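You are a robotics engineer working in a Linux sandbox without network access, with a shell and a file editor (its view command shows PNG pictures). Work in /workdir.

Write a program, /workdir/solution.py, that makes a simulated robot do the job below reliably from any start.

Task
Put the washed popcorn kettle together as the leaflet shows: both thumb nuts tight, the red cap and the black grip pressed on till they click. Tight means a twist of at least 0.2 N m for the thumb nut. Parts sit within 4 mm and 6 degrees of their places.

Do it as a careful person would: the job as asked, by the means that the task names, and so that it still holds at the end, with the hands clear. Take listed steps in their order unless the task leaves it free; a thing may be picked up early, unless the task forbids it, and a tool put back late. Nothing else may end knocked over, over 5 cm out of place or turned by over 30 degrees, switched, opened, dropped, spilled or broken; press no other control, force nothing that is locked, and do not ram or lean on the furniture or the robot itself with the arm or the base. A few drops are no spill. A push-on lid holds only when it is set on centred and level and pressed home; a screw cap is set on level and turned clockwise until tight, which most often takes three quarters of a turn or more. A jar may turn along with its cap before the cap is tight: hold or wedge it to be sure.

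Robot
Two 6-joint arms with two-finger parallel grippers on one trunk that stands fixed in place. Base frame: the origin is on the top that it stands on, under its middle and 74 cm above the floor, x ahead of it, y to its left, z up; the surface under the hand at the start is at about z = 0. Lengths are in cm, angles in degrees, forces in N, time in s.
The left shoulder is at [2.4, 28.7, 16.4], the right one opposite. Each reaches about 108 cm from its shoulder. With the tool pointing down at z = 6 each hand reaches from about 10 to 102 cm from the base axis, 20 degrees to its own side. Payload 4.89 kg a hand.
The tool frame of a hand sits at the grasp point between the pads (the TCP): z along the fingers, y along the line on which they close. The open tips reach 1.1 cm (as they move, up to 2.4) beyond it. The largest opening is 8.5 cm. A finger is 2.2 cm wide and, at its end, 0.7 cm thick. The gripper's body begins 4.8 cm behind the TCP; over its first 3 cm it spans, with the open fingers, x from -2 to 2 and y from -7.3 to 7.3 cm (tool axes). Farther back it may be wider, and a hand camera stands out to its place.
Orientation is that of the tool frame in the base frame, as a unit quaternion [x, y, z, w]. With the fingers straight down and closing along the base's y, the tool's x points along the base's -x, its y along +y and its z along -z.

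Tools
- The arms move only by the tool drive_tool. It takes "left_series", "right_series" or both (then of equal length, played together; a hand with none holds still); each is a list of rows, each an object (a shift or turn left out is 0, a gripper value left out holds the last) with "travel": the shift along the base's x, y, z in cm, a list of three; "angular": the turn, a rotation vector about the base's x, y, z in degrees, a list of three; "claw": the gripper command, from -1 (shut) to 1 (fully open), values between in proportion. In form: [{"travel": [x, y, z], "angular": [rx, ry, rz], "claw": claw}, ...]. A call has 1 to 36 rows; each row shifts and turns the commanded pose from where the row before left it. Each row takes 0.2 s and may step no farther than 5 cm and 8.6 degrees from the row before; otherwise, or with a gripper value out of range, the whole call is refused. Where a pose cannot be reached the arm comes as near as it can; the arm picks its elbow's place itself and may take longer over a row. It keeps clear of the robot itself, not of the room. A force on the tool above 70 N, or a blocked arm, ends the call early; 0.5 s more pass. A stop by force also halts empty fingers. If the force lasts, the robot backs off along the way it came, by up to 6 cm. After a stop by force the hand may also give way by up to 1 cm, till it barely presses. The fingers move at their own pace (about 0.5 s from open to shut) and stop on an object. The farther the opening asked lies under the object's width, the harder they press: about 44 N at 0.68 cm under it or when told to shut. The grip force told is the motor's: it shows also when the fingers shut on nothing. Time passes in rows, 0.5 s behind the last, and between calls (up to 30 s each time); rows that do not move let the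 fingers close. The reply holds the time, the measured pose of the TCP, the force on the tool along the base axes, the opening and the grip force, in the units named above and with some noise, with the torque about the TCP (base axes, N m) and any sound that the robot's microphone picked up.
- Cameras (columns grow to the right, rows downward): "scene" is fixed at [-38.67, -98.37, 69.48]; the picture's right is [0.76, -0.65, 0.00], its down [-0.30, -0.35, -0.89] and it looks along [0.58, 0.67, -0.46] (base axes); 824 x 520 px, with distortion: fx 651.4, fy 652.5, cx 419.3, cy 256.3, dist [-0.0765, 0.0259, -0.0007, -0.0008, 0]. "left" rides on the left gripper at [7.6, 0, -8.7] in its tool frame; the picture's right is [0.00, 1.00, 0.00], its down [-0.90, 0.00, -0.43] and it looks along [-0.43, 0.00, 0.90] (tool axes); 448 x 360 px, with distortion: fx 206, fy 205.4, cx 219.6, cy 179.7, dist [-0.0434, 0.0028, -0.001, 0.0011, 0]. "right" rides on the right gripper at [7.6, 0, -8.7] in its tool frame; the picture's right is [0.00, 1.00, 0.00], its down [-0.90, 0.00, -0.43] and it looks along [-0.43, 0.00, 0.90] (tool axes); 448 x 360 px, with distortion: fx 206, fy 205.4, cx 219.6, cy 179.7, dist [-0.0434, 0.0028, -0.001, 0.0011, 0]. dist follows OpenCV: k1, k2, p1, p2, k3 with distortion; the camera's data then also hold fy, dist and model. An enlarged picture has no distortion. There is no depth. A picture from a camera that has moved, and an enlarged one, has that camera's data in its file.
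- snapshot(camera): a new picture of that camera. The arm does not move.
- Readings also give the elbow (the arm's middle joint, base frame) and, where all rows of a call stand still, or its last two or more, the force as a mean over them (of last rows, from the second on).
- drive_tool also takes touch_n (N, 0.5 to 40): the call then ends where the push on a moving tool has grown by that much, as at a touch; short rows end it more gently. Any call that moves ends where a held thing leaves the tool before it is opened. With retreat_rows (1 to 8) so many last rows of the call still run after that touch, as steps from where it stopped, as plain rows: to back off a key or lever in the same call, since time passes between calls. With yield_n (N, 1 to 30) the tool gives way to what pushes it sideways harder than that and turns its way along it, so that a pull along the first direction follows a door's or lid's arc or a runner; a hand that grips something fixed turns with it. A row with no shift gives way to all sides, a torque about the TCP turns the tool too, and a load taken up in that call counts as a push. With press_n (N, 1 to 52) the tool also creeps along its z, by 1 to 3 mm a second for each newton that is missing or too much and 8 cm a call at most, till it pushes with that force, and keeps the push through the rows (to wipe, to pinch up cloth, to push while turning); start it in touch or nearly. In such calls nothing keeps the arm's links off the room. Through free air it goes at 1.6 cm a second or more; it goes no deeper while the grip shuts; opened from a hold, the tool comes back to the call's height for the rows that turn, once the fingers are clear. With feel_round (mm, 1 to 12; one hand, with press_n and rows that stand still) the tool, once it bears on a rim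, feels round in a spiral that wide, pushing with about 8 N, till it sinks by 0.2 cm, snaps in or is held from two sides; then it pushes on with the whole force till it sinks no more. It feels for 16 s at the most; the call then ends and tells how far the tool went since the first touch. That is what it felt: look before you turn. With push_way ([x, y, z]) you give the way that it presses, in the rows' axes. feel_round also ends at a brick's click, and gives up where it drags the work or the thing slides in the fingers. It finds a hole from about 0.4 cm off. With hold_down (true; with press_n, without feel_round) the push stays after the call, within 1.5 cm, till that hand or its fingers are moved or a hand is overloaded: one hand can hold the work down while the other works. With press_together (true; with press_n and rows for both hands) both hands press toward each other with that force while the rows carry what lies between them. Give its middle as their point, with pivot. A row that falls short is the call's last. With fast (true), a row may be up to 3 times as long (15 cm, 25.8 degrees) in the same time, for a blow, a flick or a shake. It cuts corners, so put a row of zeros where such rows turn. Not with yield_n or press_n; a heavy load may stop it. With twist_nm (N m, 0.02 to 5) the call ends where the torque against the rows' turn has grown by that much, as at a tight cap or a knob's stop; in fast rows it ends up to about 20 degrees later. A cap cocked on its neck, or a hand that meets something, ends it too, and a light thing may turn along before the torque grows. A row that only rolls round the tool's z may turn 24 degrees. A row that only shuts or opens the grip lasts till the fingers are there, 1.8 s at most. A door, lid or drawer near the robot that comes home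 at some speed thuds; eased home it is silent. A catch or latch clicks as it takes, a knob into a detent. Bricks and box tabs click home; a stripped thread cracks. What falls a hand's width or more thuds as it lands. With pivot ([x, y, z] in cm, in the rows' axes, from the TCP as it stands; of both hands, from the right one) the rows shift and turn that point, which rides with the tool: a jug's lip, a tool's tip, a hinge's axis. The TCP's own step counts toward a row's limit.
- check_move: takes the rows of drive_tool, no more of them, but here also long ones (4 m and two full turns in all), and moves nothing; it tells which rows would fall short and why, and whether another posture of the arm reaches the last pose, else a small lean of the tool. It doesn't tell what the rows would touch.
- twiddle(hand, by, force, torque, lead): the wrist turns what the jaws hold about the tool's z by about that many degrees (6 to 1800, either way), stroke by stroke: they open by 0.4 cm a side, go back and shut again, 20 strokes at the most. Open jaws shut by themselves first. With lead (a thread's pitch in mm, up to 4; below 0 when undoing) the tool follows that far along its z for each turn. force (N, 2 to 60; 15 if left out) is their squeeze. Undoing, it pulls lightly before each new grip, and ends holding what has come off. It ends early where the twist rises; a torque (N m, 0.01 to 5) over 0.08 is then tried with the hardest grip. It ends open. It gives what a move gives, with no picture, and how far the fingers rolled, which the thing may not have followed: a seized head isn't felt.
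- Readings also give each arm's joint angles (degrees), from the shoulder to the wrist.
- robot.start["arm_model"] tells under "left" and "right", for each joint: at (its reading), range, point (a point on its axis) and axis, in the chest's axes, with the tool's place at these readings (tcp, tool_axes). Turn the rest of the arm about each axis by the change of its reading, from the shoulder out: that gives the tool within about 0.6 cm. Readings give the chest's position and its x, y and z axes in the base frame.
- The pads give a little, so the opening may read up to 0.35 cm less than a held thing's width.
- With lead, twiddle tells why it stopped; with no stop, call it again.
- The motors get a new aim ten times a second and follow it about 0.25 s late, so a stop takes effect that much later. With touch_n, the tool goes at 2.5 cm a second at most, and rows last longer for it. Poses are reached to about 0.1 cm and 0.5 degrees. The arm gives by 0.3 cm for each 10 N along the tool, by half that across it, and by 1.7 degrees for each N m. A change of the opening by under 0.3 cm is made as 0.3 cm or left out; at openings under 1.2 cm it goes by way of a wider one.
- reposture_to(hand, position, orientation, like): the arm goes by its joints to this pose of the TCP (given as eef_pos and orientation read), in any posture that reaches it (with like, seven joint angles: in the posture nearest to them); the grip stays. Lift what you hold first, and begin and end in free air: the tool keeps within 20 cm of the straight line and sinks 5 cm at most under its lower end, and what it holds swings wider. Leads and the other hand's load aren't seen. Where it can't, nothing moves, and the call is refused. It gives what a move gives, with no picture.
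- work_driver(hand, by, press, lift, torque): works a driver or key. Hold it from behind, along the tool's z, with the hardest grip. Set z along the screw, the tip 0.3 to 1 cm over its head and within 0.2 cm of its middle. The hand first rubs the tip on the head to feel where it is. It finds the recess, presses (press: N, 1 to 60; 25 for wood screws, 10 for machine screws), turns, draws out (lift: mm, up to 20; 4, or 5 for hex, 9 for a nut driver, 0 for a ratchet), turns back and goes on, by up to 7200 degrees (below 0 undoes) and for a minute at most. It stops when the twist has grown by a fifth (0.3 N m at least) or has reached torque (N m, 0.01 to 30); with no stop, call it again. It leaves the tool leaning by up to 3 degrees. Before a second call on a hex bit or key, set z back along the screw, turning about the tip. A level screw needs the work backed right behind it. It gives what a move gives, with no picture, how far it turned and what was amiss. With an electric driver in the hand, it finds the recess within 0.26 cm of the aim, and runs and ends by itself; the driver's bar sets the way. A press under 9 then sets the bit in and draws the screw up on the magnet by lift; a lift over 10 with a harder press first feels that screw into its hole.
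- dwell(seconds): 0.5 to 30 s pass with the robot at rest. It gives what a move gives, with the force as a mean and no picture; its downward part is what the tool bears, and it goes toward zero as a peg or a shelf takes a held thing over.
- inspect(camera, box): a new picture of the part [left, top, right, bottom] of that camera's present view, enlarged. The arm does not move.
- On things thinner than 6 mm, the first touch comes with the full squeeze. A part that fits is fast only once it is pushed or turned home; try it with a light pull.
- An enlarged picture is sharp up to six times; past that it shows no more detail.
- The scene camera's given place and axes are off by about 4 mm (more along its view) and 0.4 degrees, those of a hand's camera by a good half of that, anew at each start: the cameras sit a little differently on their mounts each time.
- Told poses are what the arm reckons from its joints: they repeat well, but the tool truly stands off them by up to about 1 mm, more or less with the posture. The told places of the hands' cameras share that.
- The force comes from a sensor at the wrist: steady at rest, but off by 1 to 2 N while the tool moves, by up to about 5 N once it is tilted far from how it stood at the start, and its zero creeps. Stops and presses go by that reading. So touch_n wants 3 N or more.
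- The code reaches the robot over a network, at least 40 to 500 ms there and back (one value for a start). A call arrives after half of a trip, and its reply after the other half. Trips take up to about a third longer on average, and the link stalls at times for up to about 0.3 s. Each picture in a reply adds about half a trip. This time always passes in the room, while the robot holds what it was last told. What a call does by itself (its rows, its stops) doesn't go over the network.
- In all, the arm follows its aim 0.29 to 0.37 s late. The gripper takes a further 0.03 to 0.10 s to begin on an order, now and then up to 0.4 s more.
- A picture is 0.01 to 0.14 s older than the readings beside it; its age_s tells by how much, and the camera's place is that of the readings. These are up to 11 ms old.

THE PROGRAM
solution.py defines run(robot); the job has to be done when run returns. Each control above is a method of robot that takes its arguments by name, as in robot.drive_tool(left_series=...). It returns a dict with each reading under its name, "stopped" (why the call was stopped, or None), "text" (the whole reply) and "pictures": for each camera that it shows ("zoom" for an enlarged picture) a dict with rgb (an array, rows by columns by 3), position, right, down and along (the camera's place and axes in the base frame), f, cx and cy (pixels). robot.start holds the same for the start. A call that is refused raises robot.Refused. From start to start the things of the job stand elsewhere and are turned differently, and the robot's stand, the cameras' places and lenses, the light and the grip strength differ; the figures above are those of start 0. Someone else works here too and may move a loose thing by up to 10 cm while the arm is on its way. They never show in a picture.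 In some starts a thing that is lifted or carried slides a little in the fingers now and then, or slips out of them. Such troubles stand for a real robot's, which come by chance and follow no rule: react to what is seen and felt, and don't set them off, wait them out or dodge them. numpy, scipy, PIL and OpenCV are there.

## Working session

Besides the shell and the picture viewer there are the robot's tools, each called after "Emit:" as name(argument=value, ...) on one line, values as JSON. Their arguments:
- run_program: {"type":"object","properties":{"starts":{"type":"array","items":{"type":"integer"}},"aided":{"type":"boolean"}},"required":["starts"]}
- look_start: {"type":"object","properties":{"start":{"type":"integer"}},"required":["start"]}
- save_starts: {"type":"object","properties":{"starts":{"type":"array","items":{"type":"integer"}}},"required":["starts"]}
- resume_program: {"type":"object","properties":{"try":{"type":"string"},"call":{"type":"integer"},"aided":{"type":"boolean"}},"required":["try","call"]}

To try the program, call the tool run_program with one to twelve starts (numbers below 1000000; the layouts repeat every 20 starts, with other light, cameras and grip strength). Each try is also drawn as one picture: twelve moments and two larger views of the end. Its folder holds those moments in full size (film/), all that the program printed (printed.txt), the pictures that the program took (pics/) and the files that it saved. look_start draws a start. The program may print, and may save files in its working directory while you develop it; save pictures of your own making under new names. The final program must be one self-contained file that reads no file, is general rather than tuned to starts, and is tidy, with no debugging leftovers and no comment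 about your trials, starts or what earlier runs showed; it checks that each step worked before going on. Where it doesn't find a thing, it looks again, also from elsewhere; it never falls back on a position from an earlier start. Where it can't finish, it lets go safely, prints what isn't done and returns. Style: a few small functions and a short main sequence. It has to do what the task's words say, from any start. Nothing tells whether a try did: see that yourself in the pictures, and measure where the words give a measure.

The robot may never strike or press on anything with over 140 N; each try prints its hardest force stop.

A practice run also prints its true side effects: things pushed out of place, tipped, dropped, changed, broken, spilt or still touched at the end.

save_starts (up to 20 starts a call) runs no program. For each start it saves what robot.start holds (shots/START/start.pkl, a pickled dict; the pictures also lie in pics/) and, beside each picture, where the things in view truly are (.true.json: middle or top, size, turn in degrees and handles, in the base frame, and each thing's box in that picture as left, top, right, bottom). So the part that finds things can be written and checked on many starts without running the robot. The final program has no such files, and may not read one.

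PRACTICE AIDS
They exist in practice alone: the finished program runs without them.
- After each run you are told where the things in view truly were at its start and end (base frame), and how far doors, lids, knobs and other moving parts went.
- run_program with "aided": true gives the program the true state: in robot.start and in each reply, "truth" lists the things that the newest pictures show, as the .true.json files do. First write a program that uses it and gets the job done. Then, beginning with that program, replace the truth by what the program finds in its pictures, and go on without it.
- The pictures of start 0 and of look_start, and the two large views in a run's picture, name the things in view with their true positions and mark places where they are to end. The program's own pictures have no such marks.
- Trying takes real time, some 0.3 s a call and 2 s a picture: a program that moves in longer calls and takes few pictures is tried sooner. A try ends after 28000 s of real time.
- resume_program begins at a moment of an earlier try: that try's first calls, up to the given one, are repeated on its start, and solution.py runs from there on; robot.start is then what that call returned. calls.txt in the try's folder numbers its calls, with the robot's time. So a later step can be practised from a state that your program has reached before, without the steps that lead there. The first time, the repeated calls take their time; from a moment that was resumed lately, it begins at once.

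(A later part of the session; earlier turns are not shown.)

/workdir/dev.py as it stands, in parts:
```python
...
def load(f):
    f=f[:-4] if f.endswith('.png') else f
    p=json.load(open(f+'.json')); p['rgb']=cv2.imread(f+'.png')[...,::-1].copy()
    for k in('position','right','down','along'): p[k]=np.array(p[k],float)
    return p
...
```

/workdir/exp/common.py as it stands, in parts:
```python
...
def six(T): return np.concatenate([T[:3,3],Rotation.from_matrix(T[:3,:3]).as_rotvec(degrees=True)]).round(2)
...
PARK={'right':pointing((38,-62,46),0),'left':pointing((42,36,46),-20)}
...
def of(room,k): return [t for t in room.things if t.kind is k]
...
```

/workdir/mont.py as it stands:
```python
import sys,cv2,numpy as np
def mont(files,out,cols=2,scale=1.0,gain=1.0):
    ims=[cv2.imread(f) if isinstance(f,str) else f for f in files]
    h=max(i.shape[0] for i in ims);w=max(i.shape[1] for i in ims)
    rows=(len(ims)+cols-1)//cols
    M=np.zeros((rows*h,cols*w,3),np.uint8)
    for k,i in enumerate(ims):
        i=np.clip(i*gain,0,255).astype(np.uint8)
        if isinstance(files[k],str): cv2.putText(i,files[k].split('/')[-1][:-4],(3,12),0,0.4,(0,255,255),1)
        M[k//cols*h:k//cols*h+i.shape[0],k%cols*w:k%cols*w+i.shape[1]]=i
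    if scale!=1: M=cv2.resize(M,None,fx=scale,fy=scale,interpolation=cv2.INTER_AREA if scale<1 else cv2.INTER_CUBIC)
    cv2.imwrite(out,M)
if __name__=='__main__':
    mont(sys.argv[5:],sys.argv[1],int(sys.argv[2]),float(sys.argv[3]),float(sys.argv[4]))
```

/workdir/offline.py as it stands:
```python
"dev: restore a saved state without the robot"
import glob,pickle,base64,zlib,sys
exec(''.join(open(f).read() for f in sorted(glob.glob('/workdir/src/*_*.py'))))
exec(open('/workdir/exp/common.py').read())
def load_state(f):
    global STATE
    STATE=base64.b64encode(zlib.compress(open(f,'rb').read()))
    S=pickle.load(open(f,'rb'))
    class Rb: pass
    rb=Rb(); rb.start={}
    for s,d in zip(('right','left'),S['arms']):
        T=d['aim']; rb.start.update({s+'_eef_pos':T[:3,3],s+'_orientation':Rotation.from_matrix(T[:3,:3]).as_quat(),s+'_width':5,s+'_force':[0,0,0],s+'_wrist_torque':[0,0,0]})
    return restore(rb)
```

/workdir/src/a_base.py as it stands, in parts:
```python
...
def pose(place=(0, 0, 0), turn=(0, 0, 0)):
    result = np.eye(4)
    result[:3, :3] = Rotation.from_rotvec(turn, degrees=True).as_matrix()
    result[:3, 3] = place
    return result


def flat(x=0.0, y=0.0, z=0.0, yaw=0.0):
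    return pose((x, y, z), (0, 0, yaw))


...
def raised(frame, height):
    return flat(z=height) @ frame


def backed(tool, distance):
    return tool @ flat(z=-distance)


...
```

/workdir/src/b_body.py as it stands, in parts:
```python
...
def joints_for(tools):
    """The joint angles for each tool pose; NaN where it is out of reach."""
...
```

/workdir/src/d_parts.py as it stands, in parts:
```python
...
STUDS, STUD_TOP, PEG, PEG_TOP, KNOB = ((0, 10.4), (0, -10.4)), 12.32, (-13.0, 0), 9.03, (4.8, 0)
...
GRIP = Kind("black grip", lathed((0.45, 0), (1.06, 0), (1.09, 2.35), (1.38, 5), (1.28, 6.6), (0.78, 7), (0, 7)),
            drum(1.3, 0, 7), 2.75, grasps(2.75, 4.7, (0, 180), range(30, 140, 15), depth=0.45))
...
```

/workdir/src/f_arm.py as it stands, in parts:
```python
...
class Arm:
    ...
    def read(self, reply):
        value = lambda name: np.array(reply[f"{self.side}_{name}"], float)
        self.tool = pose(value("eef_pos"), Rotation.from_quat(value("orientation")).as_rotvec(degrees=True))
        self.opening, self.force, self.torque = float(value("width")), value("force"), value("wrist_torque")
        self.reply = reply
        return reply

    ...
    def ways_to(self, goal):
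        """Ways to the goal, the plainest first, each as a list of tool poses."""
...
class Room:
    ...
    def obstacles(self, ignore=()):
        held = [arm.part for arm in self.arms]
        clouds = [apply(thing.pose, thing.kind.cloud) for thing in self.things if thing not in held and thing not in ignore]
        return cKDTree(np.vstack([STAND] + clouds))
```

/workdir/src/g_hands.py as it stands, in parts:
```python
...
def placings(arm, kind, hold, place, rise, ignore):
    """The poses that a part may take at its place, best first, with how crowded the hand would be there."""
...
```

```bash
cd /workdir && grep -v np.float runs/022_start49/printed.txt | cut -c1-330 | sed -n 1,200p
```

```text
[34.92  2.91 -0.    0.    0.    0.06]
[35.01  2.99 -0.01  0.    0.   -0.  ]
== saved cal at call 59
real 77.56739258766174
pot left tilt 0 found 0.9 [-0.    0.01  0.    0.    0.    0.01]
   down [64.42 26.06  8.45] w 2.52 g 0.1 F [0.1 0.1 0.4] T [0. 0. 0.] stop: 
   shut [64.42 26.06  8.46] w 0.36 g 43.5 F [-0.1 -0.5  0.3] T [ 0.07 -0.01  0.01] stop: 
   gripped 0.74 [-0.04  0.    0.    0.    0.    0.01]
   lifted [64.46 26.11 13.4 ] w 0.36 g 43.5 F [-0.4  0.  -4.7] T [-0.11 -0.39  0.  ] stop: 
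   held 0.77 [-0.06  0.   -0.07  0.21  0.54 -0.  ] hold [ -0.     7.78   8.47 127.1  127.42   0.18]
   held 0.94 [-0.12  0.04 -0.1   0.3   0.79  0.  ] hold [ -0.     7.78   8.47 127.1  127.42   0.18]
   above [38.95 -3.73 21.67] w 0.36 g 43.3 F [-0.1 -0.1 -4.5] T [-0.29 -0.2   0.01] stop: 
   lowered [38.98 -3.77 10.63] w 0.36 g 43.5 F [ 0.   0.1 -2.6] T [-0.12  0.    0.01] stop: stopped in row 3 (left hand): the force on the tool changed by as much as was asked; the c
   off by [ 0.05 -0.02 -0.02] 
stir left tilt 0 found 0.84 [-0.02  0.01  0.    0.    0.   -0.38]
   down [ 26.12 -21.11  10.02] w 3.01 g 0.1 F [-0.4 -0.2  0.3] T [ 0.05 -0.07  0.01] stop: 
   shut [ 26.12 -21.12  10.03] w 0.79 g 46.7 F [-0.1 -0.3  0.3] T [ 0.03 -0.06  0.  ] stop: 
   gripped 0.94 [ 0.02 -0.01  0.    0.    0.    0.29]
   lifted [ 26.1  -21.07  15.06] w 0.79 g 46.8 F [ 0.3 -0.2 -1.4] T [ 0.05  0.01 -0.01] stop: 
   held 0.87 [ 0.02 -0.02 -0.13  0.67  0.64 -0.22] hold [ -0.01   0.05  10.03  90.65 155.32  -0.7 ]
   held 0.82 [-0.06 -0.1  -0.09 -0.86  0.41  0.22] hold [ -0.01   0.05  10.03  90.65 155.32  -0.7 ]
   above [35.04  3.04 21.64] w 0.79 g 47.0 F [-0.1 -0.1 -0.3] T [ 0.03 -0.02  0.01] stop: 
   lowered [35.04  3.02 12.54] w 0.79 g 46.7 F [-0.2 -0.5  0.5] T [ 0.05 -0.09  0.  ] stop: stopped in row 32 (left hand): the force on the tool changed by as much as was asked; the 
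   off by [ 0.02  0.   -0.08] 
sp0 left tilt 15 found 0.83 [-0.    0.02  0.    0.    0.    0.  ]
   down [ 40.24 -47.     2.93] w 4.0 g 0.0 F [ 0.6 -0.6  0.4] T [0.09 0.06 0.  ] stop: 
   shut [ 40.24 -47.     2.93] w 1.73 g 47.2 F [ 0.6 -0.7  0.4] T [ 0.09  0.07 -0.01] stop: 
   gripped 0.65 [ 0.01 -0.03  0.    0.    0.    0.  ]
   lifted [ 39.76 -45.77   7.74] w 1.73 g 47.2 F [ 0.6 -0.7 -0.2] T [ 0.09  0.07 -0.02] stop: 
   held 0.76 [ 0.26  0.15 -0.11  0.5  -1.18  0.  ] hold [   0.35    0.02    2.94   42.69 -159.6    -5.22]
   held 0.9 [ 0.2   0.11 -0.12  0.17 -1.44  0.01] hold [   0.35    0.02    2.94   42.69 -159.6    -5.22]
   above [35.15 13.82 15.93] w 1.73 g 46.9 F [ 0.2 -0.6  0.4] T [0.1  0.   0.01] stop: 
   hop [0. 0.] -0.66 [35.16 13.82 14.56] w 1.73 g 46.7 F [-0.1 -0.3  0.6] T [ 0.08 -0.02  0.02] stop: 
   seat -0.01 [35.16 13.81 11.91] w 1.73 g 46.5 F [ 0.2 -0.6  1.3] T [ 0.1  -0.04  0.02] stop: stopped in row 10 (left hand): the force on the tool changed by as much as was asked; the 
sp1 right tilt 0 found 0.9 [-0.08 -0.06  0.    0.    0.    0.  ]
   down [ 36.28 -39.87   2.71] w 4.0 g 0.1 F [-0.4  0.   1. ] T [-0.01 -0.06  0.01] stop: 
   shut [ 36.28 -39.87   2.71] w 1.73 g 47.1 F [-0.9  0.2  1.2] T [-0.04 -0.13 -0.01] stop: 
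   gripped 0.71 [0.02 0.01 0.   0.   0.   0.  ]
   lifted [ 36.24 -39.84   7.68] w 1.73 g 46.4 F [-0.3  0.1 -0.1] T [-0.03 -0.04 -0.01] stop: 
   held 0.85 [ 0.11  0.03 -0.14  0.19 -1.1   0.  ] hold [  -0.03    0.02    2.71   46.6  -173.7     0.07]
   held 0.83 [ 0.1   0.04 -0.16  0.03 -0.84 -0.  ] hold [  -0.03    0.02    2.71   46.6  -173.7     0.07]
   above [34.98 -7.54 15.7 ] w 1.73 g 45.7 F [-0.4  0.1  0.7] T [-0.06 -0.06  0.01] stop: 
   hop [0. 0.] -0.67 [34.93 -7.53 14.34] w 1.73 g 47.1 F [0.  0.2 0.9] T [-0.06  0.    0.01] stop: 
   seat -0.03 [34.97 -7.48 11.68] w 1.67 g 46.9 F [-0.4  0.   1. ] T [-0.02 -0.09  0.  ] stop: stopped in row 10 (right hand): the force on the tool changed by as much as was asked; the
   shaft 0.94 [ 0.06 -0.03  2.5   0.    0.   -0.43]
bar right tilt 0 found 1.0 [-0.11 -0.07  0.    0.    0.    0.23]
   down [ 42.49 -27.34   3.3 ] w 5.27 g 0.0 F [-0.1 -0.4  1.1] T [ 0.03 -0.01  0.01] stop: 
   shut [ 42.54 -27.27   3.21] w 3.01 g 46.8 F [-1.2 -0.3  1.1] T [-0.17 -0.1  -0.05] stop: 
   gripped 0.8 [-0.05  0.04  0.    0.    0.   -0.02]
   lifted [ 42.5  -27.26   8.2 ] w 3.01 g 46.0 F [ 0.  -0.3 -2. ] T [ 0.03 -0.02  0.01] stop: 
   held 0.78 [ 0.03 -0.03 -0.04  0.27  0.15 -0.  ] hold [  -0.05    0.      1.81 -127.04  127.19   -0.36]
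   held 0.69 [ 0.03 -0.05 -0.05  0.28  0.05  0.04] hold [  -0.05    0.      1.81 -127.04  127.19   -0.36]
   above [35.    2.8  17.95] w 3.01 g 46.6 F [-0.5  0.2 -1.5] T [-0.04 -0.09  0.  ] stop: 
   hop [0. 0.] -0.71 [34.93  2.8  16.2 ] w 3.01 g 46.2 F [-0.8  0.6 -1.7] T [-0.1  -0.13  0.  ] stop: 
   hop [0. 0.] -0.72 [34.91  2.85 13.41] w 3.01 g 46.3 F [-0.3 -0.3 -1.9] T [ 0.02 -0.06  0.  ] stop: 
   seat -0.03 [34.9   2.85 12.38] w 3.01 g 46.3 F [-0.6  0.4 -1.2] T [-0.03 -0.14 -0.02] stop: stopped in row 5 (right hand): the force on the tool changed by as much as was asked; the 
   TRUTH stirrer [35.0, 2.9, 8.8] 0.0 0 [2.5, 15.0]
   TRUTH crossbar [35.0, 2.9, 10.9] -90.0 0 [10.6, 11.1]
   shaft 0.74 [ 0.03 -0.03  2.5   0.    0.    0.91]
bush right tilt 0 found 0.81 [ 0.06 -0.11  0.    0.    0.    0.  ]
   down [ 47.16 -37.89   2.75] w 4.0 g 0.2 F [-0.5  0.   0.5] T [-0.01 -0.08  0.01] stop: 
   shut [ 47.18 -37.92   2.72] w 1.64 g 46.5 F [-0.2  0.5  0.5] T [-0.11 -0.01 -0.01] stop: 
   gripped 0.9 [0.01 0.06 0.   0.   0.   0.  ]
   lifted [ 47.15 -37.91   7.71] w 1.64 g 47.3 F [-0.4  0.3 -0.1] T [-0.05 -0.06  0.  ] stop: 
   held 0.93 [-0.04  0.1  -0.12  0.69  0.56  0.  ] hold [  -0.05   -0.02    2.72 -142.55  109.58    0.19]
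   held 0.76 [-0.01  0.06 -0.11  0.81 -0.65 -0.  ] hold [  -0.05   -0.02    2.72 -142.55  109.58    0.19]
   above [34.96  2.87 18.84] w 1.64 g 46.6 F [-0.5  0.6  0.7] T [-0.11 -0.09  0.  ] stop: 
   hop [0. 0.] -0.66 [34.94  2.77 17.16] w 1.64 g 47.3 F [0.5 0.1 1.3] T [-0.03  0.06  0.01] stop: 
   seat -0.01 [34.95  2.79 13.81] w 1.64 g 47.2 F [-0.5  0.   1.7] T [ 0.01 -0.12  0.  ] stop: stopped in row 13 (right hand): the force on the tool changed by as much as was asked; the
   TRUTH stirrer [35.0, 2.9, 8.8] 0.0 0 [2.5, 15.0]
   TRUTH shaft bush [35.0, 2.9, 11.8] -52.0 0 [11.1, 12.5]
   shaft 0.89 [ 0.04 -0.03  2.5   0.    0.   -0.11]
== saved bush at call 230
real 371.6209180355072
gear left tilt 0 found 0.85 [ 0.02 -0.01  0.    0.    0.   -0.36]
   down [39.83 42.57  2.21] w 7.27 g 0.0 F [-0.1 -0.6  0.3] T [ 0.12 -0.02  0.01] stop: 
   shut [39.94 42.54  2.22] w 4.97 g 46.7 F [ 0.5 -0.4 -0.1] T [0.08 0.02 0.01] stop: 
   gripped 0.88 [ 0.05 -0.07  0.    0.    0.   -0.56]
   lifted [39.91 42.54  7.21] w 4.97 g 46.7 F [-0.1 -0.5 -2.3] T [ 0.08 -0.02  0.01] stop: 
   held 0.85 [-0.04  0.   -0.02 -0.26  0.35 -0.01] hold [ -0.01  -0.04   2.22 -47.11 173.62  -0.2 ]
   held 0.77 [-0.05  0.   -0.03 -0.08  0.33 -0.01] hold [ -0.01  -0.04   2.22 -47.11 173.62  -0.2 ]
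   above [35.    2.88 18.25] w 4.97 g 46.4 F [-0.1  0.  -1.3] T [ 0.02 -0.01  0.  ] stop: 
   hop [0. 0.] -0.66 [35.01  2.88 16.66] w 4.97 g 46.3 F [-0.3 -0.4 -1.3] T [ 0.08 -0.06  0.01] stop: 
   seat -0.01 [35.01  2.87 14.71] w 4.97 g 45.7 F [0.1 0.  0.5] T [0.02 0.02 0.01] stop: stopped in row 8 (left hand): the force on the tool changed by as much as was asked; the c
   TRUTH stirrer [35.0, 2.9, 8.8] 0.0 0 [2.5, 15.1]
   TRUTH drive gear [35.0, 2.9, 13.3] -90.0 0 [12.5, 14.1]
   shaft 0.93 [-0.01 -0.08  2.51  0.    0.   -0.09]
== saved gear at call 262
cap right tilt 15 found 0.98 [-0.08 -0.02  0.    0.    0.   -0.  ]
   down [ 30.12 -45.42   2.94] w 4.16 g 0.0 F [ 0.1 -0.2 -0.5] T [0.04 0.   0.04] stop: 
   shut [ 30.26 -45.44   2.92] w 2.0 g 46.8 F [-0.7 -0.1 -0.3] T [ 0.01 -0.1   0.04] stop: 
   gripped 0.89 [ 0.05 -0.01  0.    0.    0.   -0.  ]
   lifted [ 31.57 -45.36   7.7 ] w 2.0 g 47.0 F [-1.4  0.4 -0.4] T [-0.05 -0.19  0.04] stop: 
   held 0.77 [-0.    0.02 -0.01  0.26 -0.19  0.  ] hold [ -0.36  -0.04   2.93 -63.99 153.14  -8.27]
   held 0.97 [-0.01  0.02 -0.    0.21 -0.1  -0.  ] hold [ -0.36  -0.04   2.93 -63.99 153.14  -8.27]
   above [35.15  2.51 18.98] w 2.0 g 46.4 F [0.1 0.2 0.6] T [-0.04  0.    0.02] stop: 
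   seat 0.78 [35.15  2.49 17.8 ] w 2.0 g 46.8 F [-0.5  0.2  0.5] T [-0.07 -0.01  0.03] stop: stopped in row 7 (right hand): the force on the tool changed by as much as was asked; the 
   seat 0.73 [35.13  2.48 17.75] w 2.0 g 46.9 F [-0.8 -0.1  0.1] T [-0.08 -0.04  0.  ] stop: stopped in row 3 (right hand): the force on the tool changed by as much as was asked; the 
   seat 0.14 [35.11  2.49 17.16] w 2.0 g 46.9 F [-0.4  0.1  1.7] T [-0.08 -0.05  0.01] stop: stopped in row 4 (right hand): the force on the tool changed by as much as was asked; the 
   seat 0.14 [35.11  2.48 17.16] w 2.0 g 46.5 F [-0.4  0.   2.2] T [-0.07 -0.07  0.01] stop: stopped in row 2 (right hand): the force on the tool changed by as much as was asked; the 
   TRUTH shaft cap [35.1, 3.0, 15.1] -120.0 0 [14.3, 16.0]
== saved capon at call 288
   touch cap [35.    2.89 18.3 ] w 0.0 g 36.9 F [-0.1  0.3  2. ] T [-0.06 -0.01  0.02] stop: stopped in row 9 (right hand): the force on the tool changed by as much as was asked; the 
   tip z 15.88
   press 10 [35.02  2.92 18.28] w 0.0 g 36.7 F [-1.1 -1.1  8.6] T [-0.07  0.07  0.03] stop: 
      {'stopped': None, 't': 417.0}
   TRUTH kettle shell [32.2, 3.0, 6.2] -90.0 0 [0.0, 12.3]
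   press 20 [35.02  2.94 18.26] w 0.0 g 36.8 F [-3.  -2.4 19.8] T [-0.15  0.11  0.02] stop: 
      {'stopped': None, 't': 419.6}
   TRUTH kettle shell [32.2, 3.0, 6.2] -90.0 0 [0.0, 12.3]
   press 30 [34.98  2.92 18.16] w 0.0 g 36.7 F [-5.1 -4.6 29.7] T [-0.24  0.13  0.02] stop: 
      {'stopped': None, 't': 422.1, 'heard': 'snap'}
   TRUTH kettle shell [32.2, 3.0, 6.2] -90.0 0 [0.0, 12.3]
   press 45 [35.    2.93 18.14] w 0.0 g 37.2 F [-6.6 -4.6 45.8] T [-0.27  0.2   0.01] stop: 
      {'stopped': None, 't': 424.7}
   TRUTH kettle shell [32.2, 3.0, 6.2] -90.0 0 [0.0, 12.3]
0.02, -0.67]
left_wrist_torque: [-0.01, -0.02, 0.0]
left_width: 4.97
left_grip_force: 0.1
left_joint angles: [-12.3, -17.8, 0.0, 88.0, 70.2, 89.7, -32.4]
left_elbow: [-6.59, 38.61, 56.91]
right_eef_pos: [35.0, 2.93, 18.14]
right_orientation: [-0.256, 0.967, 0.003, 0.003]
right_force: [-6.6, -4.6, 45.8]
right_mean force: [-6.69, -5.74, 42.96]
right_wrist_torque: [-0.27, 0.2, 0.01]
right_width: 0.0
right_grip_force: 37.2
right_joint angles: [42.6, 8.0, 0.0, 106.4, 114.8, 89.9, 12.9]
right_elbow: [9.9, -37.52, 58.48]
right joints allow a turn about the tool's z of: [160.0, -180.0]
chest position: [-0.01, -0.01, 16.41]
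chest axes: [[1.0, 0.0, 0.0005], [0.0, 1.0, 0.0001], [-0.0005, -0.0001, 1.0]]
   TRUTH stirrer [35.1, 3.0, 8.8] 0.0 0 [2.5, 15.0]
   TRUTH drive gear [35.1, 3.0, 13.3] -90.0 0 [12.5, 14.1]
   TRUTH shaft cap [35.1, 3.0, 15.0] -120.0 0 [14.1, 15.8]
== saved cap at call 312
grip left tilt 4 found 0.74 [-0.    0.    0.02  0.05 -0.    0.  ]
   down [41.7  54.39  3.23] w 4.97 g 0.1 F [-0.1  0.2 -0.3] T [-0.02 -0.02 -0.01] stop: 
   shut [41.76 54.47  3.24] w 2.75 g 46.6 F [-0.3 -0.1  0.6] T [ 0.   -0.06 -0.02] stop: 
   gripped 0.68 [ 0.   -0.01 -0.05  0.84 -0.    0.05]
   lifted [41.6  54.19  8.28] w 2.75 g 46.9 F [ 0.   0.2 -1.4] T [-0.01 -0.01  0.  ] stop: 
   held 0.76 [ 0.06  0.01  0.07 -0.09  0.19 -0.  ] hold [-4.76  0.07  1.89  0.58 90.3  -0.97]
Traceback (most recent call last):
  File "solution.py", line 816, in run
    t=of(room,GRIP)[0]; find_grip(room,t); pl=lambda a:a.kettle@flat(*PEG,6.5); a=take_(room,t,pl,3.5,'grip'); T=bring_(a,pl(a),3.5,'grip'); T=thread_(a,T,2.53); seat_(a,T); keep(a,t.pose[:3,3],'grip_held'); release_(a); truth_(a,'handle grip','kettle shell'); keep(a,t.pose[:3,3],'grip_on',5); save(room,'gripon')
                                                                                                                 ~~~~~~^^^^^^^^^^^^^^^^^^^^
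  File "solution.py", line 731, in bring_
    a.travel(raised(T,rise+2)); a.settle(raised(T,rise)); held_(a,tag+'_c'); st(a,'above'); return T
    ~~~~~~~~^^^^^^^^^^^^^^^^^^
  File "solution.py", line 540, in travel
    raise Trouble(f"the {self.side} arm has no free way")
<run_path>.Trouble: the left arm has no free way
real 585.8171527385712
```

```bash
cd /workdir && grep -v np.float runs/022_start56/printed.txt | cut -c1-250 | sed -n 1,75p;  grep -v np.float runs/022_start42/printed.txt | cut -c1-250 | sed -n 1,40p
```

```text
[35.04  2.99  0.01  0.    0.   -0.31]
[35.01  2.95  0.02  0.    0.   -0.05]
== saved cal at call 59
real 96.67917346954346
pot left tilt 0 found 0.91 [-0.01 -0.01  0.    0.    0.    0.  ]
   down [58.13 26.56  8.49] w 2.49 g 0.1 F [0.3 0.  0.3] T [0.01 0.06 0.02] stop: 
   shut [58.11 26.49  8.48] w 0.36 g 35.4 F [ 0.8  1.3 -0.2] T [-0.01  0.05 -0.12] stop: 
   gripped 0.74 [0.01 0.07 0.   0.   0.   0.  ]
   lifted [58.12 26.49 13.54] w 0.36 g 34.6 F [ 0.4  0.1 -5.1] T [-0.16 -0.24  0.  ] stop: 
   held 0.71 [ 0.11  0.08 -0.12  0.71 -0.47  0.  ] hold [  -0.06    7.79    8.48 -178.46   23.5    -0.  ]
   held 0.52 [-0.12 -0.05 -0.13 -0.46  1.38  0.01] hold [  -0.06    7.79    8.48 -178.46   23.5    -0.  ]
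   above [40.54 -2.7  21.71] w 0.39 g 35.0 F [ 0.5  0.1 -4.1] T [-0.28 -0.17  0.04] stop: 
   lowered [40.55 -2.65 11.36] w 0.36 g 34.7 F [ 0.5  0.2 -1.8] T [-0.05 -0.05 -0.03] stop: stopped in row 3 (left hand): the force on the tool changed by as much as was asked; the c
   off by [ 0.08 -0.05  0.66] 
stir left tilt 0 found 0.88 [-0.08 -0.08  0.    0.    0.   -0.04]
   down [ 31.09 -22.93  10.08] w 3.0 g 0.0 F [ 0.  -0.2  0.4] T [0.02 0.01 0.01] stop: 
   shut [ 31.21 -22.89  10.05] w 0.81 g 37.3 F [0.6 0.2 0.2] T [0.   0.03 0.  ] stop: 
   gripped 0.94 [ 0.04 -0.02  0.    0.    0.   -0.06]
   lifted [ 31.21 -22.88  15.1 ] w 0.76 g 37.3 F [ 0.3  0.4 -1.2] T [-0.06  0.07  0.03] stop: 
   held 0.26 [ 0.13 -0.01 -0.04 -0.68 -1.01 -1.08] hold [  0.03   0.02  10.05 155.37  90.44  -0.21]
   held 0.12 [-0.18 -0.02  0.06 -0.01 -0.38 -0.31] hold [  0.03   0.02  10.05 155.37  90.44  -0.21]
   above [35.07  2.9  21.62] w 0.56 g 36.0 F [-11.   10.5  21.1] T [0.24 0.23 0.01] stop: 
   lowered [35.1   2.85 21.66] w 0.56 g 36.9 F [-1.7  3.1  2.9] T [0.14 0.12 0.02] stop: stopped in row 3 (left hand): the force on the tool changed by as much as was asked; the c
   off by [ 0.06 -0.1   8.99] 
sp0 left tilt 15 found 0.91 [-0.04 -0.03  0.    0.    0.   -0.  ]
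   down [  7.17 -22.4    2.91] w 4.0 g 0.1 F [0.5 0.2 0.3] T [-0.05  0.07  0.02] stop: 
   shut [  6.95 -22.26   2.86] w 1.71 g 38.1 F [0.  0.  0.1] T [-0.02  0.03  0.01] stop: 
   gripped 0.77 [ 0.01 -0.04  0.    0.    0.   -0.  ]
   lifted [  7.31 -21.03   7.68] w 1.71 g 37.5 F [ 0.4  0.3 -0.5] T [-0.07  0.08 -0.02] stop: 
   held 0.83 [ 0.04 -0.17 -0.09 -1.26 -0.63  0.  ] hold [   0.26    0.01    2.89 -102.27 -132.7    13.31]
   held 0.94 [ 0.05 -0.16 -0.07 -1.34 -0.7   0.01] hold [   0.26    0.01    2.89 -102.27 -132.7    13.31]
   above [35.   13.81 15.86] w 1.71 g 38.2 F [0.4 0.3 0. ] T [-0.06  0.08  0.04] stop: 
   hop [0. 0.] -0.66 [34.99 13.84 14.52] w 1.71 g 37.9 F [0.7 0.4 0. ] T [-0.09  0.11  0.01] stop: 
   seat -0.05 [34.99 13.8  11.83] w 1.71 g 38.1 F [0.9 0.5 0.5] T [-0.09  0.14  0.  ] stop: stopped in row 10 (left hand): the force on the tool changed by as much as was asked; the 
sp1 right tilt 0 found 0.97 [ 0.03 -0.05  0.    0.    0.    0.  ]
   down [ 42.67 -39.64   2.78] w 4.03 g 0.0 F [ 0.5  0.4 -0.9] T [-0.06  0.07  0.  ] stop: 
   shut [ 42.68 -39.63   2.69] w 1.71 g 38.5 F [ 0.4  0.5 -1.3] T [-0.08  0.06  0.  ] stop: 
   gripped 0.77 [-0.02  0.03  0.    0.    0.    0.  ]
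   lifted [ 42.6  -39.58   7.75] w 1.71 g 38.1 F [ 0.2  0.2 -0.9] T [-0.03  0.03 -0.01] stop: 
   held 0.94 [ 0.06 -0.15 -0.17 -1.18 -0.77  0.  ] hold [  0.06  -0.     2.69  89.35 156.06   0.29]
   held 0.9 [ 0.09 -0.13 -0.21 -0.67 -0.4  -0.  ] hold [  0.06  -0.     2.69  89.35 156.06   0.29]
   above [34.98 -7.35 15.74] w 1.71 g 37.2 F [-0.7  0.3 -1.3] T [-0.05 -0.1   0.  ] stop: 
   hop [0. 0.] -0.67 [34.98 -7.32 14.33] w 1.71 g 37.6 F [0.2 0.6 0.3] T [-0.08  0.01  0.  ] stop: 
   seat -0.01 [35.02 -7.29 11.69] w 1.71 g 37.4 F [-0.1  0.6  0.1] T [-0.06 -0.04  0.  ] stop: stopped in row 10 (right hand): the force on the tool changed by as much as was asked; the
   shaft 0.35 [-0.25  0.15  2.49  0.    0.   60.05]
bar right tilt 0 found 1.0 [ 0.06 -0.06  0.    0.    0.   -0.33]
   down [ 45.57 -24.1    3.26] w 5.32 g 0.1 F [ 0.1  1.  -0.4] T [-0.14  0.02  0.  ] stop: 
   shut [ 45.55 -24.1    3.27] w 3.0 g 37.6 F [-0.3  0.5 -0.1] T [ 0.01 -0.01  0.01] stop: 
   gripped 0.96 [0.02 0.01 0.   0.   0.   0.01]
   lifted [ 45.51 -24.12   8.32] w 3.0 g 37.9 F [-0.7  0.1 -3.7] T [-0.01 -0.1  -0.02] stop: 
   held 0.97 [-0.    0.02 -0.11  0.    0.33 -0.02] hold [  -0.05   -0.04    1.87 -127.45  127.11    0.54]
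   held 0.95 [-0.02  0.02 -0.05 -0.12  0.14 -0.05] hold [  -0.05   -0.04    1.87 -127.45  127.11    0.54]
   above [34.79  3.07 17.95] w 3.0 g 37.5 F [ 0.5  0.5 -3.4] T [-0.08  0.07 -0.01] stop: 
   hop [0. 0.] 0.29 [34.76  3.07 17.26] w 3.0 g 37.8 F [ 0.6  0.  -2.4] T [ 0.03  0.05 -0.02] stop: stopped in row 3 (right hand): the force on the tool changed by as much as was asked; the 
   hop [-0.12  0.  ] 0.29 [34.61  3.11 17.26] w 3.0 g 37.6 F [ 0.9  0.3 -3. ] T [-0.04  0.13 -0.01] stop: stopped in row 3 (right hand): the force on the tool changed by as much as was asked; the 
   hop [0.12 0.  ] 0.24 [34.86  3.11 17.21] w 3.0 g 37.5 F [ 0.9  0.7 -3.6] T [-0.09  0.13  0.  ] stop: stopped in row 3 (right hand): the force on the tool changed by as much as was asked; the 
   hop [-0.06  0.1 ] 0.23 [34.69  3.17 17.2 ] w 3.0 g 37.9 F [ 1.3  0.2 -3.4] T [-0.02  0.17  0.  ] stop: stopped in row 3 (right hand): the force on the tool changed by as much as was asked; the 
   hop [-0.06 -0.1 ] 0.22 [34.68  3.07 17.19] w 3.0 g 38.1 F [ 0.6  1.  -3.4] T [-0.13  0.06  0.  ] stop: stopped in row 3 (right hand): the force on the tool changed by as much as was asked; the 
   hop [0.06 0.1 ] 0.21 [34.72  3.18 17.18] w 3.0 g 37.3 F [ 1.3  0.3 -3.1] T [-0.05  0.17  0.01] stop: stopped in row 3 (right hand): the force on the tool changed by as much as was asked; the 
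   hop [ 0.06 -0.1 ] 0.18 [34.87  2.94 17.15] w 3.0 g 37.8 F [ 0.9 -0.6 -3.2] T [ 0.08  0.12 -0.01] stop: stopped in row 3 (right hand): the force on the tool changed by as much as was asked; the 
   hop [-0.18  0.1 ] 0.18 [34.59  3.2  17.15] w 3.0 g 37.3 F [ 0.4  0.6 -4.1] T [-0.08  0.04 -0.01] stop: stopped in row 3 (right hand): the force on the tool changed by as much as was asked; the 
   hop [-0.18 -0.1 ] 0.16 [34.59  3.   17.13] w 3.0 g 37.6 F [ 1.4  0.4 -2.8] T [-0.06  0.19 -0.01] stop: stopped in row 3 (right hand): the force on the tool changed by as much as was asked; the 
   hop [0.18 0.1 ] 0.14 [34.93  3.15 17.11] w 3.0 g 37.6 F [ 1.1  0.2 -2.6] T [-0.03  0.14 -0.02] stop: stopped in row 3 (right hand): the force on the tool changed by as much as was asked; the 
   hop [ 0.18 -0.1 ] 0.14 [34.98  2.96 17.11] w 3.0 g 37.9 F [ 0.6  0.9 -3.4] T [-0.12  0.07 -0.01] stop: stopped in row 3 (right hand): the force on the tool changed by as much as was asked; the 
   hop [0.   0.21] 0.14 [34.85  3.28 17.11] w 3.0 g 37.6 F [ 0.4  0.2 -3.4] T [-0.03  0.06  0.  ] stop: stopped in row 3 (right hand): the force on the tool changed by as much as was asked; the 
   hop [ 0.   -0.21] 0.11 [34.77  2.88 17.08] w 3.0 g 37.6 F [ 1.2  0.6 -3.3] T [-0.09  0.17  0.  ] stop: stopped in row 3 (right hand): the force on the tool changed by as much as was asked; the 
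   hop [-0.24  0.  ] 0.08 [34.51  3.07 17.05] w 3.0 g 37.4 F [ 1.1  0.6 -3.4] T [-0.09  0.14 -0.01] stop: stopped in row 3 (right hand): the force on the tool changed by as much as was asked; the 
   hop [0.24 0.  ] 0.09 [35.02  3.04 17.06] w 3.0 g 37.1 F [ 1.3  0.8 -3.4] T [-0.13  0.17 -0.01] stop: stopped in row 3 (right hand): the force on the tool changed by as much as was asked; the 
   hop [-0.12  0.21] 0.11 [34.65  3.29 17.08] w 3.0 g 37.8 F [ 1.1 -0.1 -3.1] T [0.01 0.14 0.  ] stop: stopped in row 3 (right hand): the force on the tool changed by as much as was asked; the 
   hop [-0.12 -0.21] 0.08 [34.67  2.94 17.05] w 3.0 g 36.9 F [ 1.1  0.7 -2.8] T [-0.11  0.15 -0.01] stop: stopped in row 3 (right hand): the force on the tool changed by as much as was asked; the 
   hop [0.12 0.21] 0.05 [34.9   3.22 17.02] w 3.0 g 37.7 F [ 1.3  0.  -3.8] T [0.01 0.17 0.  ] stop: stopped in row 4 (right hand): the force on the tool changed by as much as was asked; the 
   hop [ 0.12 -0.21] 0.05 [34.83  2.85 17.02] w 3.0 g 37.3 F [ 0.9  0.4 -2.8] T [-0.06  0.12  0.  ] stop: stopped in row 3 (right hand): the force on the tool changed by as much as was asked; the 
Traceback (most recent call last):
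  File "solution.py", line 802, in run
    t=of(room,BAR)[0]; pl=lambda a:flat(*S.pose[:2,3],10.6,yaw_of(a.kettle)); a=take_(room,t,pl,5.5,'bar'); T=bring_(a,pl(a),5.5,'bar'); T=thread_(a,T,4.5)
[34.98  2.99  0.    0.    0.   -0.13]
[35.09  2.99 -0.01  0.    0.   -0.04]
== saved cal at call 59
real 74.39766812324524
pot left tilt 0 found 0.99 [ 0.11 -0.07  0.    0.    0.    0.02]
   down [61.04 29.87  8.47] w 2.53 g 0.0 F [ 0.2 -0.1 -0.4] T [0.   0.03 0.02] stop: 
   shut [61.05 29.88  8.48] w 0.35 g 38.6 F [ 0.2  0.3 -0.1] T [ 0.01  0.06 -0.07] stop: 
   gripped 0.94 [-0.03 -0.02  0.    0.    0.    0.01]
   lifted [61.01 29.89 13.41] w 0.35 g 38.5 F [ 0.1 -0.2 -5.1] T [ 0.15 -0.3  -0.01] stop: 
   held 0.94 [ 0.05 -0.09 -0.12 -0.48 -0.48  0.  ] hold [  0.03  -7.84   8.48 173.71  47.15   0.  ]
   held 0.94 [ 0.05 -0.07 -0.14 -0.56 -0.53  0.  ] hold [  0.03  -7.84   8.48 173.71  47.15   0.  ]
   above [38.99  9.79 21.69] w 0.35 g 38.5 F [-0.1  0.7 -5.1] T [ 0.18 -0.18  0.  ] stop: 
   lowered [39.06  9.77 10.67] w 0.35 g 38.5 F [ 0.2  0.6 -2.9] T [0.22 0.02 0.  ] stop: stopped in row 3 (left hand): the force on the tool changed by as much as was asked; the c
   off by [ 0.06 -0.01  0.  ] 
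stir left tilt 45 found 0.63 [-0.01 -0.06  0.    0.    0.    0.57]
   down [ 25.28 -26.72   9.37] w 3.01 g 0.0 F [2.2 0.8 0.1] T [-0.07  0.23  0.03] stop: 
   shut [ 25.3  -26.7    9.35] w 0.8 g 41.9 F [2.  0.6 0.1] T [-0.08  0.22 -0.02] stop: 
   gripped 0.38 [0.   0.09 0.   0.   0.   0.59]
   lifted [ 28.63 -25.52  12.83] w 0.8 g 41.3 F [ 2.1  0.2 -1.7] T [-0.05  0.28 -0.05] stop: 
   held 0.55 [-0.04 -0.1  -0.01 -0.51  0.79  0.43] hold [ -6.07   0.1    7.16 -34.43 131.14 -14.28]
   held 0.49 [ 0.09  0.02 -0.01  0.5  -0.14  0.05] hold [ -6.07   0.1    7.16 -34.43 131.14 -14.28]
   above [35.57  3.64 20.95] w 0.8 g 42.2 F [ 2.3 -0.1 -2.2] T [-0.11  0.25 -0.22] stop: 
   lowered [35.63  3.52 11.84] w 0.8 g 41.1 F [ 2.6  0.7 -0.8] T [-0.22  0.27 -0.18] stop: stopped in row 32 (left hand): the force on the tool changed by as much as was asked; the 
   off by [ 0.04 -0.11 -0.1 ] 
Traceback (most recent call last):
  File "solution.py", line 800, in run
    pl=lambda a:a.kettle@flat(*at,9); a=take_(room,t,pl,4,'sp%d'%i); T=bring_(a,pl(a),4,'sp%d'%i); T=thread_(a,T,3.3); seat_(a,T); release_(a)
                                        ~~~~~^^^^^^^^^^^^^^^^^^^^^^
  File "solution.py", line 716, in take_
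    a.jaws(open_for(k)); a.travel(backed(t.pose@g,7),then=t.pose@g)
                         ~~~~~~~~^^^^^^^^^^^^^^^^^^^^^^^^^^^^^^^^^^
  File "solution.py", line 540, in travel
    raise Trouble(f"the {self.side} arm has no free way")
<run_path>.Trouble: the left arm has no free way
grip left tilt 4 found 0.8 [-0.   -0.02  0.07 -0.02 -0.   -0.  ]
   down [11.56 11.8   3.33] w 4.99 g 0.2 F [ 0.8  0.3 -0.9] T [-0.05  0.08 -0.01] stop: 
   shut [11.62 11.68  3.28] w 2.8 g 41.1 F [ 0.1  0.7 -1. ] T [-0.11  0.01  0.  ] stop: 
   gripped 0.71 [-0.    0.02  0.03 -0.08 -0.   -0.01]
   lifted [11.44 11.95  8.29] w 2.8 g 41.2 F [ 0.4  0.5 -1.3] T [-0.08  0.04  0.  ] stop: 
   held 0.76 [ 0.11 -0.01 -0.02  0.24 -0.16  0.01] hold [-4.7   0.02  1.88 -0.21 89.65 -0.06]
```

```bash
cd /workdir/runs/022_start56 && ls && python3 ../../mont.py /tmp/m.png 3 1.0 1.2 v_pot_a.png v_pot_b.png v_pot_c.png v_stir_a.png v_stir_b.png v_stir_c.png; cd ../022_start49; python3 ../../mont.py /tmp/m2.png 3 1.0 1.2 v_gear_a.png v_gear_on.png v_cap_a.png v_cap_on.png v_cap_in.png v_grip_b.png; python3 -c "
import cv2; print(cv2.imread('v_gear_on.png').shape)"
```

```text
calls.txt
film
film.png
keep.pkl
pics
printed.txt
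solution.py
state_cal.pkl
v_bar_a.png
v_bar_b.png
v_bar_c.png
v_findgrip.png
v_grip_a.png
v_grip_b.png
v_pot_a.png
v_pot_b.png
v_pot_c.png
v_shaft0.png
v_sp0_a.png
v_sp0_b.png
v_sp0_c.png
v_sp1_a.png
v_sp1_b.png
v_sp1_c.png
v_stir_a.png
v_stir_b.png
v_stir_c.png
(358, 448, 3)
```

View /tmp/m.png

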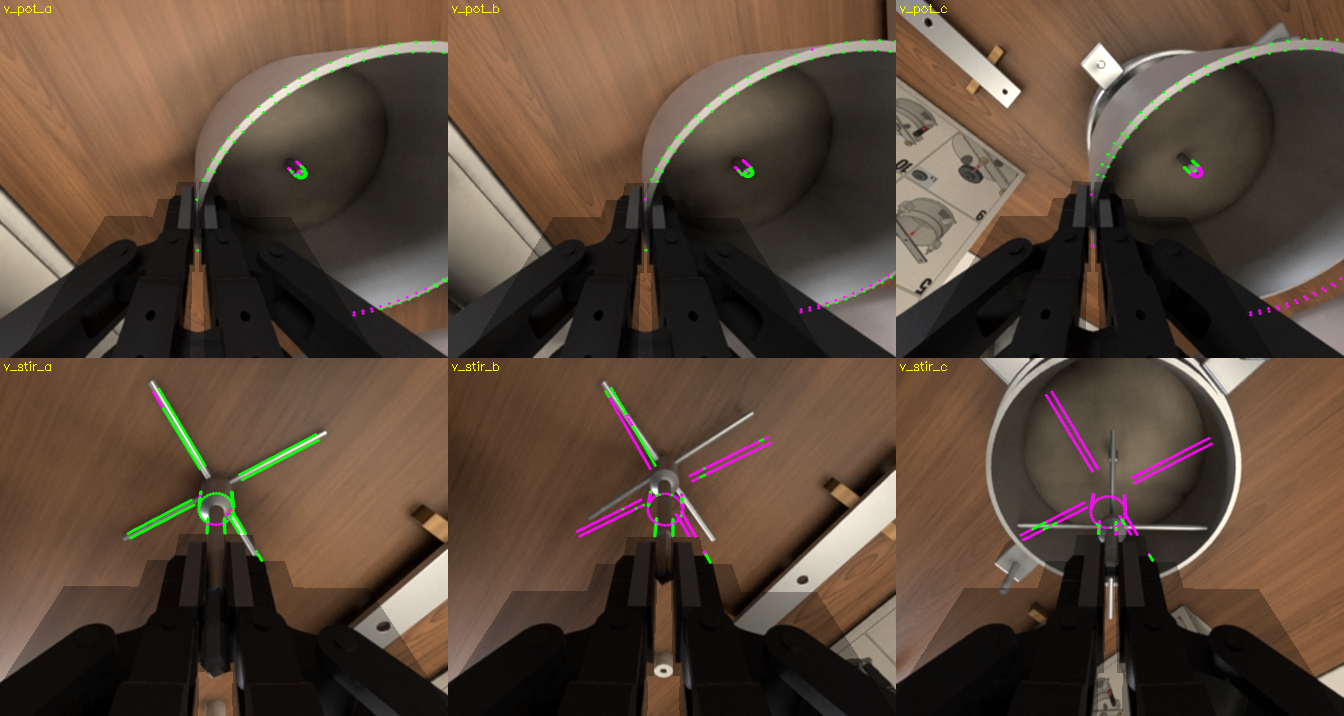

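View /tmp/m2.png

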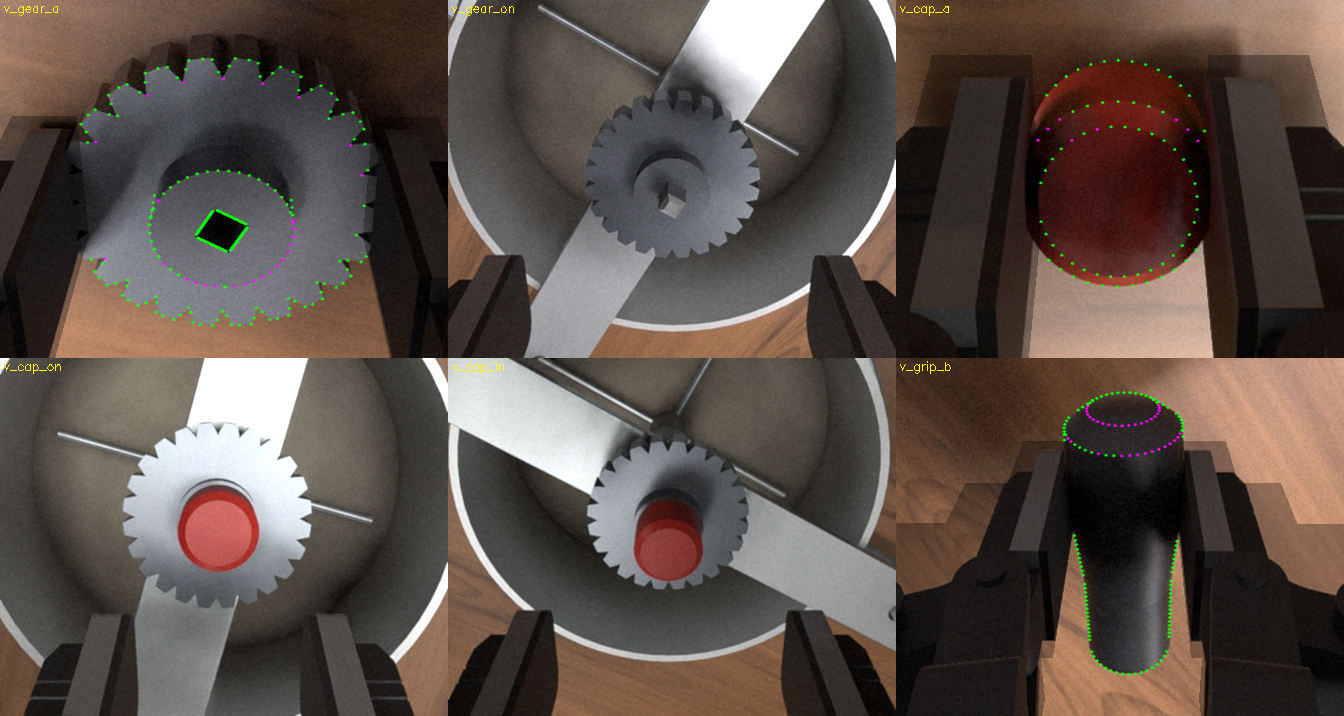

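```bash
cd /workdir && tail -12 runs/022_start49/calls.txt; tail -12 runs/022_start56/calls.txt; sed -n 88,125p runs/022_start42/calls.txt | tr '\n' ';'; cat > /tmp/t2.py <<'EOF'
exec(open('/workdir/offline.py').read())
room=load_state('/workdir/runs/022_start49/state_cap.pkl'); R,L=room.arms
for a in room.arms: a.tool=a.aim=PARK[a.side]
t=of(room,GRIP)[0]; t.pose=pose([ 39.28 , 50.57 ,  1.08],[ -89.5 , -48.41, -95.31])
a=L; a.part=t; a.hold=pose([-4.76 , 0.07 , 1.89],[  0.58, 90.3 , -0.97]); a.aim=a.tool=backed(t.pose@inv(a.hold),5); a.opening=2.75
Ps,cr=placings(a,t.kind,a.hold,a.kettle@flat(*PEG,6.5),3.5,[t]); print(cr)
T=Ps[0]@inv(a.hold); print(six(T),T[:3,2], joints_for(a.mirror@np.array([a.aim,T,raised(T,5.5)])@a.mirror))
ob=room.obstacles(); n=0
for i,way in enumerate(a.ways_to(raised(T,5.5))):
    gaps,need=a.gaps(way,a.opening,ob); m=gaps-np.minimum(np.maximum(need,2),np.minimum(gaps[0],gaps[-1])*.9-.1)
    if i<14 or m.min()>=0: print(i,len(way),m.min().round(2),np.unravel_index(m.argmin(),m.shape))
EOF
python3 /tmp/t2.py | head -40
```

```text
323 450.0 s drive_tool
324 450.0 s inspect
325 451.1 s drive_tool
326 454.6 s drive_tool
327 455.8 s drive_tool
328 456.9 s drive_tool
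329 458.1 s drive_tool
330 459.2 s drive_tool
331 460.6 s drive_tool
332 460.7 s inspect
333 462.3 s drive_tool
334 462.4 s inspect
270 481.2 s drive_tool
271 481.7 s inspect
272 483.4 s drive_tool
273 487.4 s drive_tool
274 488.9 s drive_tool
275 490.4 s drive_tool
276 492.0 s drive_tool
277 493.5 s drive_tool
278 495.1 s drive_tool
279 495.6 s inspect
280 497.8 s drive_tool
281 498.4 s inspect
88 124.0 s drive_tool;89 124.2 s inspect;90 125.8 s drive_tool;91 126.0 s inspect;92 126.3 s check_move;93 131.6 s drive_tool;94 133.0 s drive_tool;95 134.1 s drive_tool;96 134.3 s inspect;97 141.6 s drive_tool;98 142.8 s drive_tool;99 144.5 s drive_tool;100 145.9 s drive_tool;101 150.1 s check_move;102 151.1 s drive_tool;103 151.3 s check_move;104 155.0 s drive_tool;105 155.2 s check_move;106 159.3 s drive_tool;107 159.5 s snapshot;108 159.7 s inspect;109 161.6 s drive_tool;110 161.8 s check_move;111 166.7 s drive_tool;112 166.8 s inspect;113 167.9 s drive_tool;114 171.5 s drive_tool;115 172.6 s drive_tool;116 173.8 s drive_tool;117 174.9 s drive_tool;118 176.1 s drive_tool;119 177.9 s drive_tool;120 178.0 s inspect;121 179.7 s drive_tool;122 179.8 s inspect;[ 1.03  1.14  1.25  1.44  1.82  2.07  2.51  2.93  2.98  3.17  3.1   3.42  3.46  3.46  3.48  3.51 31.   31.   31.   31.   31.   31.   31.   31.  ]
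[ 21.09   1.36  11.26 -91.06 -51.79 -89.68] [ 0.5   0.87 -0.01] [[ -38.8    -6.06  139.14  136.13   91.26 -163.  ]
 [  74.6    44.92   84.84   40.19  135.15   -1.29]
 [  74.6    40.45   83.37   34.25  135.15   -1.29]]
0 39 -4.26 (np.int64(28), np.int64(54))
1 41 -2.82 (np.int64(32), np.int64(43))
2 44 -4.48 (np.int64(38), np.int64(32))
3 44 -2.12 (np.int64(39), np.int64(32))
4 49 -7.4 (np.int64(41), np.int64(32))
5 46 -3.14 (np.int64(41), np.int64(32))
6 53 -10.26 (np.int64(41), np.int64(32))
7 47 -4.16 (np.int64(42), np.int64(32))
8 58 -12.6 (np.int64(43), np.int64(31))
9 49 -5.08 (np.int64(43), np.int64(32))
10 64 -12.45 (np.int64(48), np.int64(23))
11 51 -5.86 (np.int64(44), np.int64(32))
12 59 -12.49 (np.int64(44), np.int64(31))
13 50 -5.26 (np.int64(44), np.int64(32))
```

```bash
cd /workdir && cat > /tmp/t3.py <<'EOF'
import pickle,glob,cv2,numpy as np,sys
sys.path.insert(0,'/workdir')
from mont import mont
fs=sorted(glob.glob('runs/00[78]_start*/survey.pkl'),key=lambda f:f.split('start')[1])
D=pickle.load(open(fs[0],'rb')); print(type(D), len(D)); 
d=D if isinstance(D,list) else None
print([ (type(x), list(x.keys())[:8] if isinstance(x,dict) else len(x)) for x in (d or list(D.values()))][:3])
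EOF
python3 /tmp/t3.py; sed -n 1,60p runs/007_start20/solution.py | cut -c1-220
```

```text
<class 'list'> 11
[(<class 'dict'>, ['stopped', 'text', 't', 'left_eef_pos', 'left_orientation', 'left_force', 'left_wrist_torque', 'left_width']), (<class 'dict'>, ['stopped', 'text', 'taken', 'truth', 'pictures']), (<class 'dict'>, ['stopped', 'text', 'taken', 'truth', 'pictures'])]
import numpy as np, cv2, pickle
from scipy.spatial.transform import Rotation as Rot
DOWN=Rot.from_quat([0,1,0,0])
def yawed(yaw,tilt=0):
    return Rot.from_euler('z',yaw,degrees=True)*Rot.from_euler('y',tilt,degrees=True)*DOWN
class Arm:
    def __init__(s,robot,side):
        s.robot,s.side=robot,side; s.take(robot.start)
    def take(s,r):
        s.r=r; s.p=np.array(r[s.side+'_eef_pos'],float); s.R=Rot.from_quat(r[s.side+'_orientation'])
        s.w=r[s.side+'_width']; s.f=np.array(r[s.side+'_force']); s.q=r[s.side+'_joint angles']
        return r
    def drive(s,rows,**k):
        return s.take(s.robot.drive_tool(**{s.side+'_series':rows},**k))
    def rows(s,p,R=None,step=4,ang=8,claw=None):
        d=np.array(p,float)-s.p
        rv=np.zeros(3) if R is None else (R*s.R.inv()).as_rotvec(degrees=True)
        n=max(1,int(np.ceil(max(np.linalg.norm(d)/step,np.linalg.norm(rv)/ang))))
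        row={'travel':list(map(float,d/n)),'angular':list(map(float,rv/n))}
        if claw is not None: row['claw']=claw
        return [row]*n
    def go(s,p,R=None,step=4,ang=8,claw=None,**k):
        rows=s.rows(p,R,step,ang,claw)
        for i in range(0,len(rows),36):
            r=s.drive(rows[i:i+36],**k)
            if r['stopped']: print('STOP',r['stopped']); break
        return r
    def snap(s): return s.robot.snapshot(camera=s.side)
    def zoom(s,box): return s.robot.inspect(camera=s.side,box=box)
    def cam(s):
        return s.p+s.R.apply([7.6,0,-8.7]), s.R.apply([[0,1,0],[-.9026,0,-.4305],[-.4305,0,.9026]])
    def zoom_at(s,P,z=4):
        c,A=s.cam(); v=A@(np.array(P)-c); u=219.6+206*v[0]/v[2]; w=179.7+206*v[1]/v[2]
        u=np.clip(u,224/z,448-224/z); w=np.clip(w,180/z,360-180/z)
        return s.zoom([int(u-224/z),int(w-180/z),int(u+224/z),int(w+180/z)])

def scene_zoom(robot,P,z=6):
    p=robot.start['pictures']['scene']; v=np.array([p['right'],p['down'],p['along']])@(np.array(P)-p['position'])
    u=p['cx']+p['f']*v[0]/v[2]; w=p['cy']+p['f']*v[1]/v[2]
    u=np.clip(u,412/z,824-412/z); w=np.clip(w,260/z,520-260/z)
    return robot.inspect(camera='scene',box=[int(u-412/z),int(w-260/z),int(u+412/z),int(w+260/z)])
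def run(robot):
    L,R=Arm(robot,'left'),Arm(robot,'right')
    out=[robot.start]
    L.go([L.p[0],L.p[1],42]); R.go([R.p[0],R.p[1],42])
    R.go([45,-40,42]); L.go([45,35,42])
    for a,s in ((R,-1),(L,1)):
        for p,t in (([40,s*38,38],25),([38,s*28,24],50),([42,s*16,36],25),([56,s*16,40],25),([56,s*42,40],25)):
            a.go(p,yawed(0,t)); out.append(a.snap())
        a.go([45,s*40,42],yawed(0))
    pickle.dump(out,open('survey.pkl','wb'))
```

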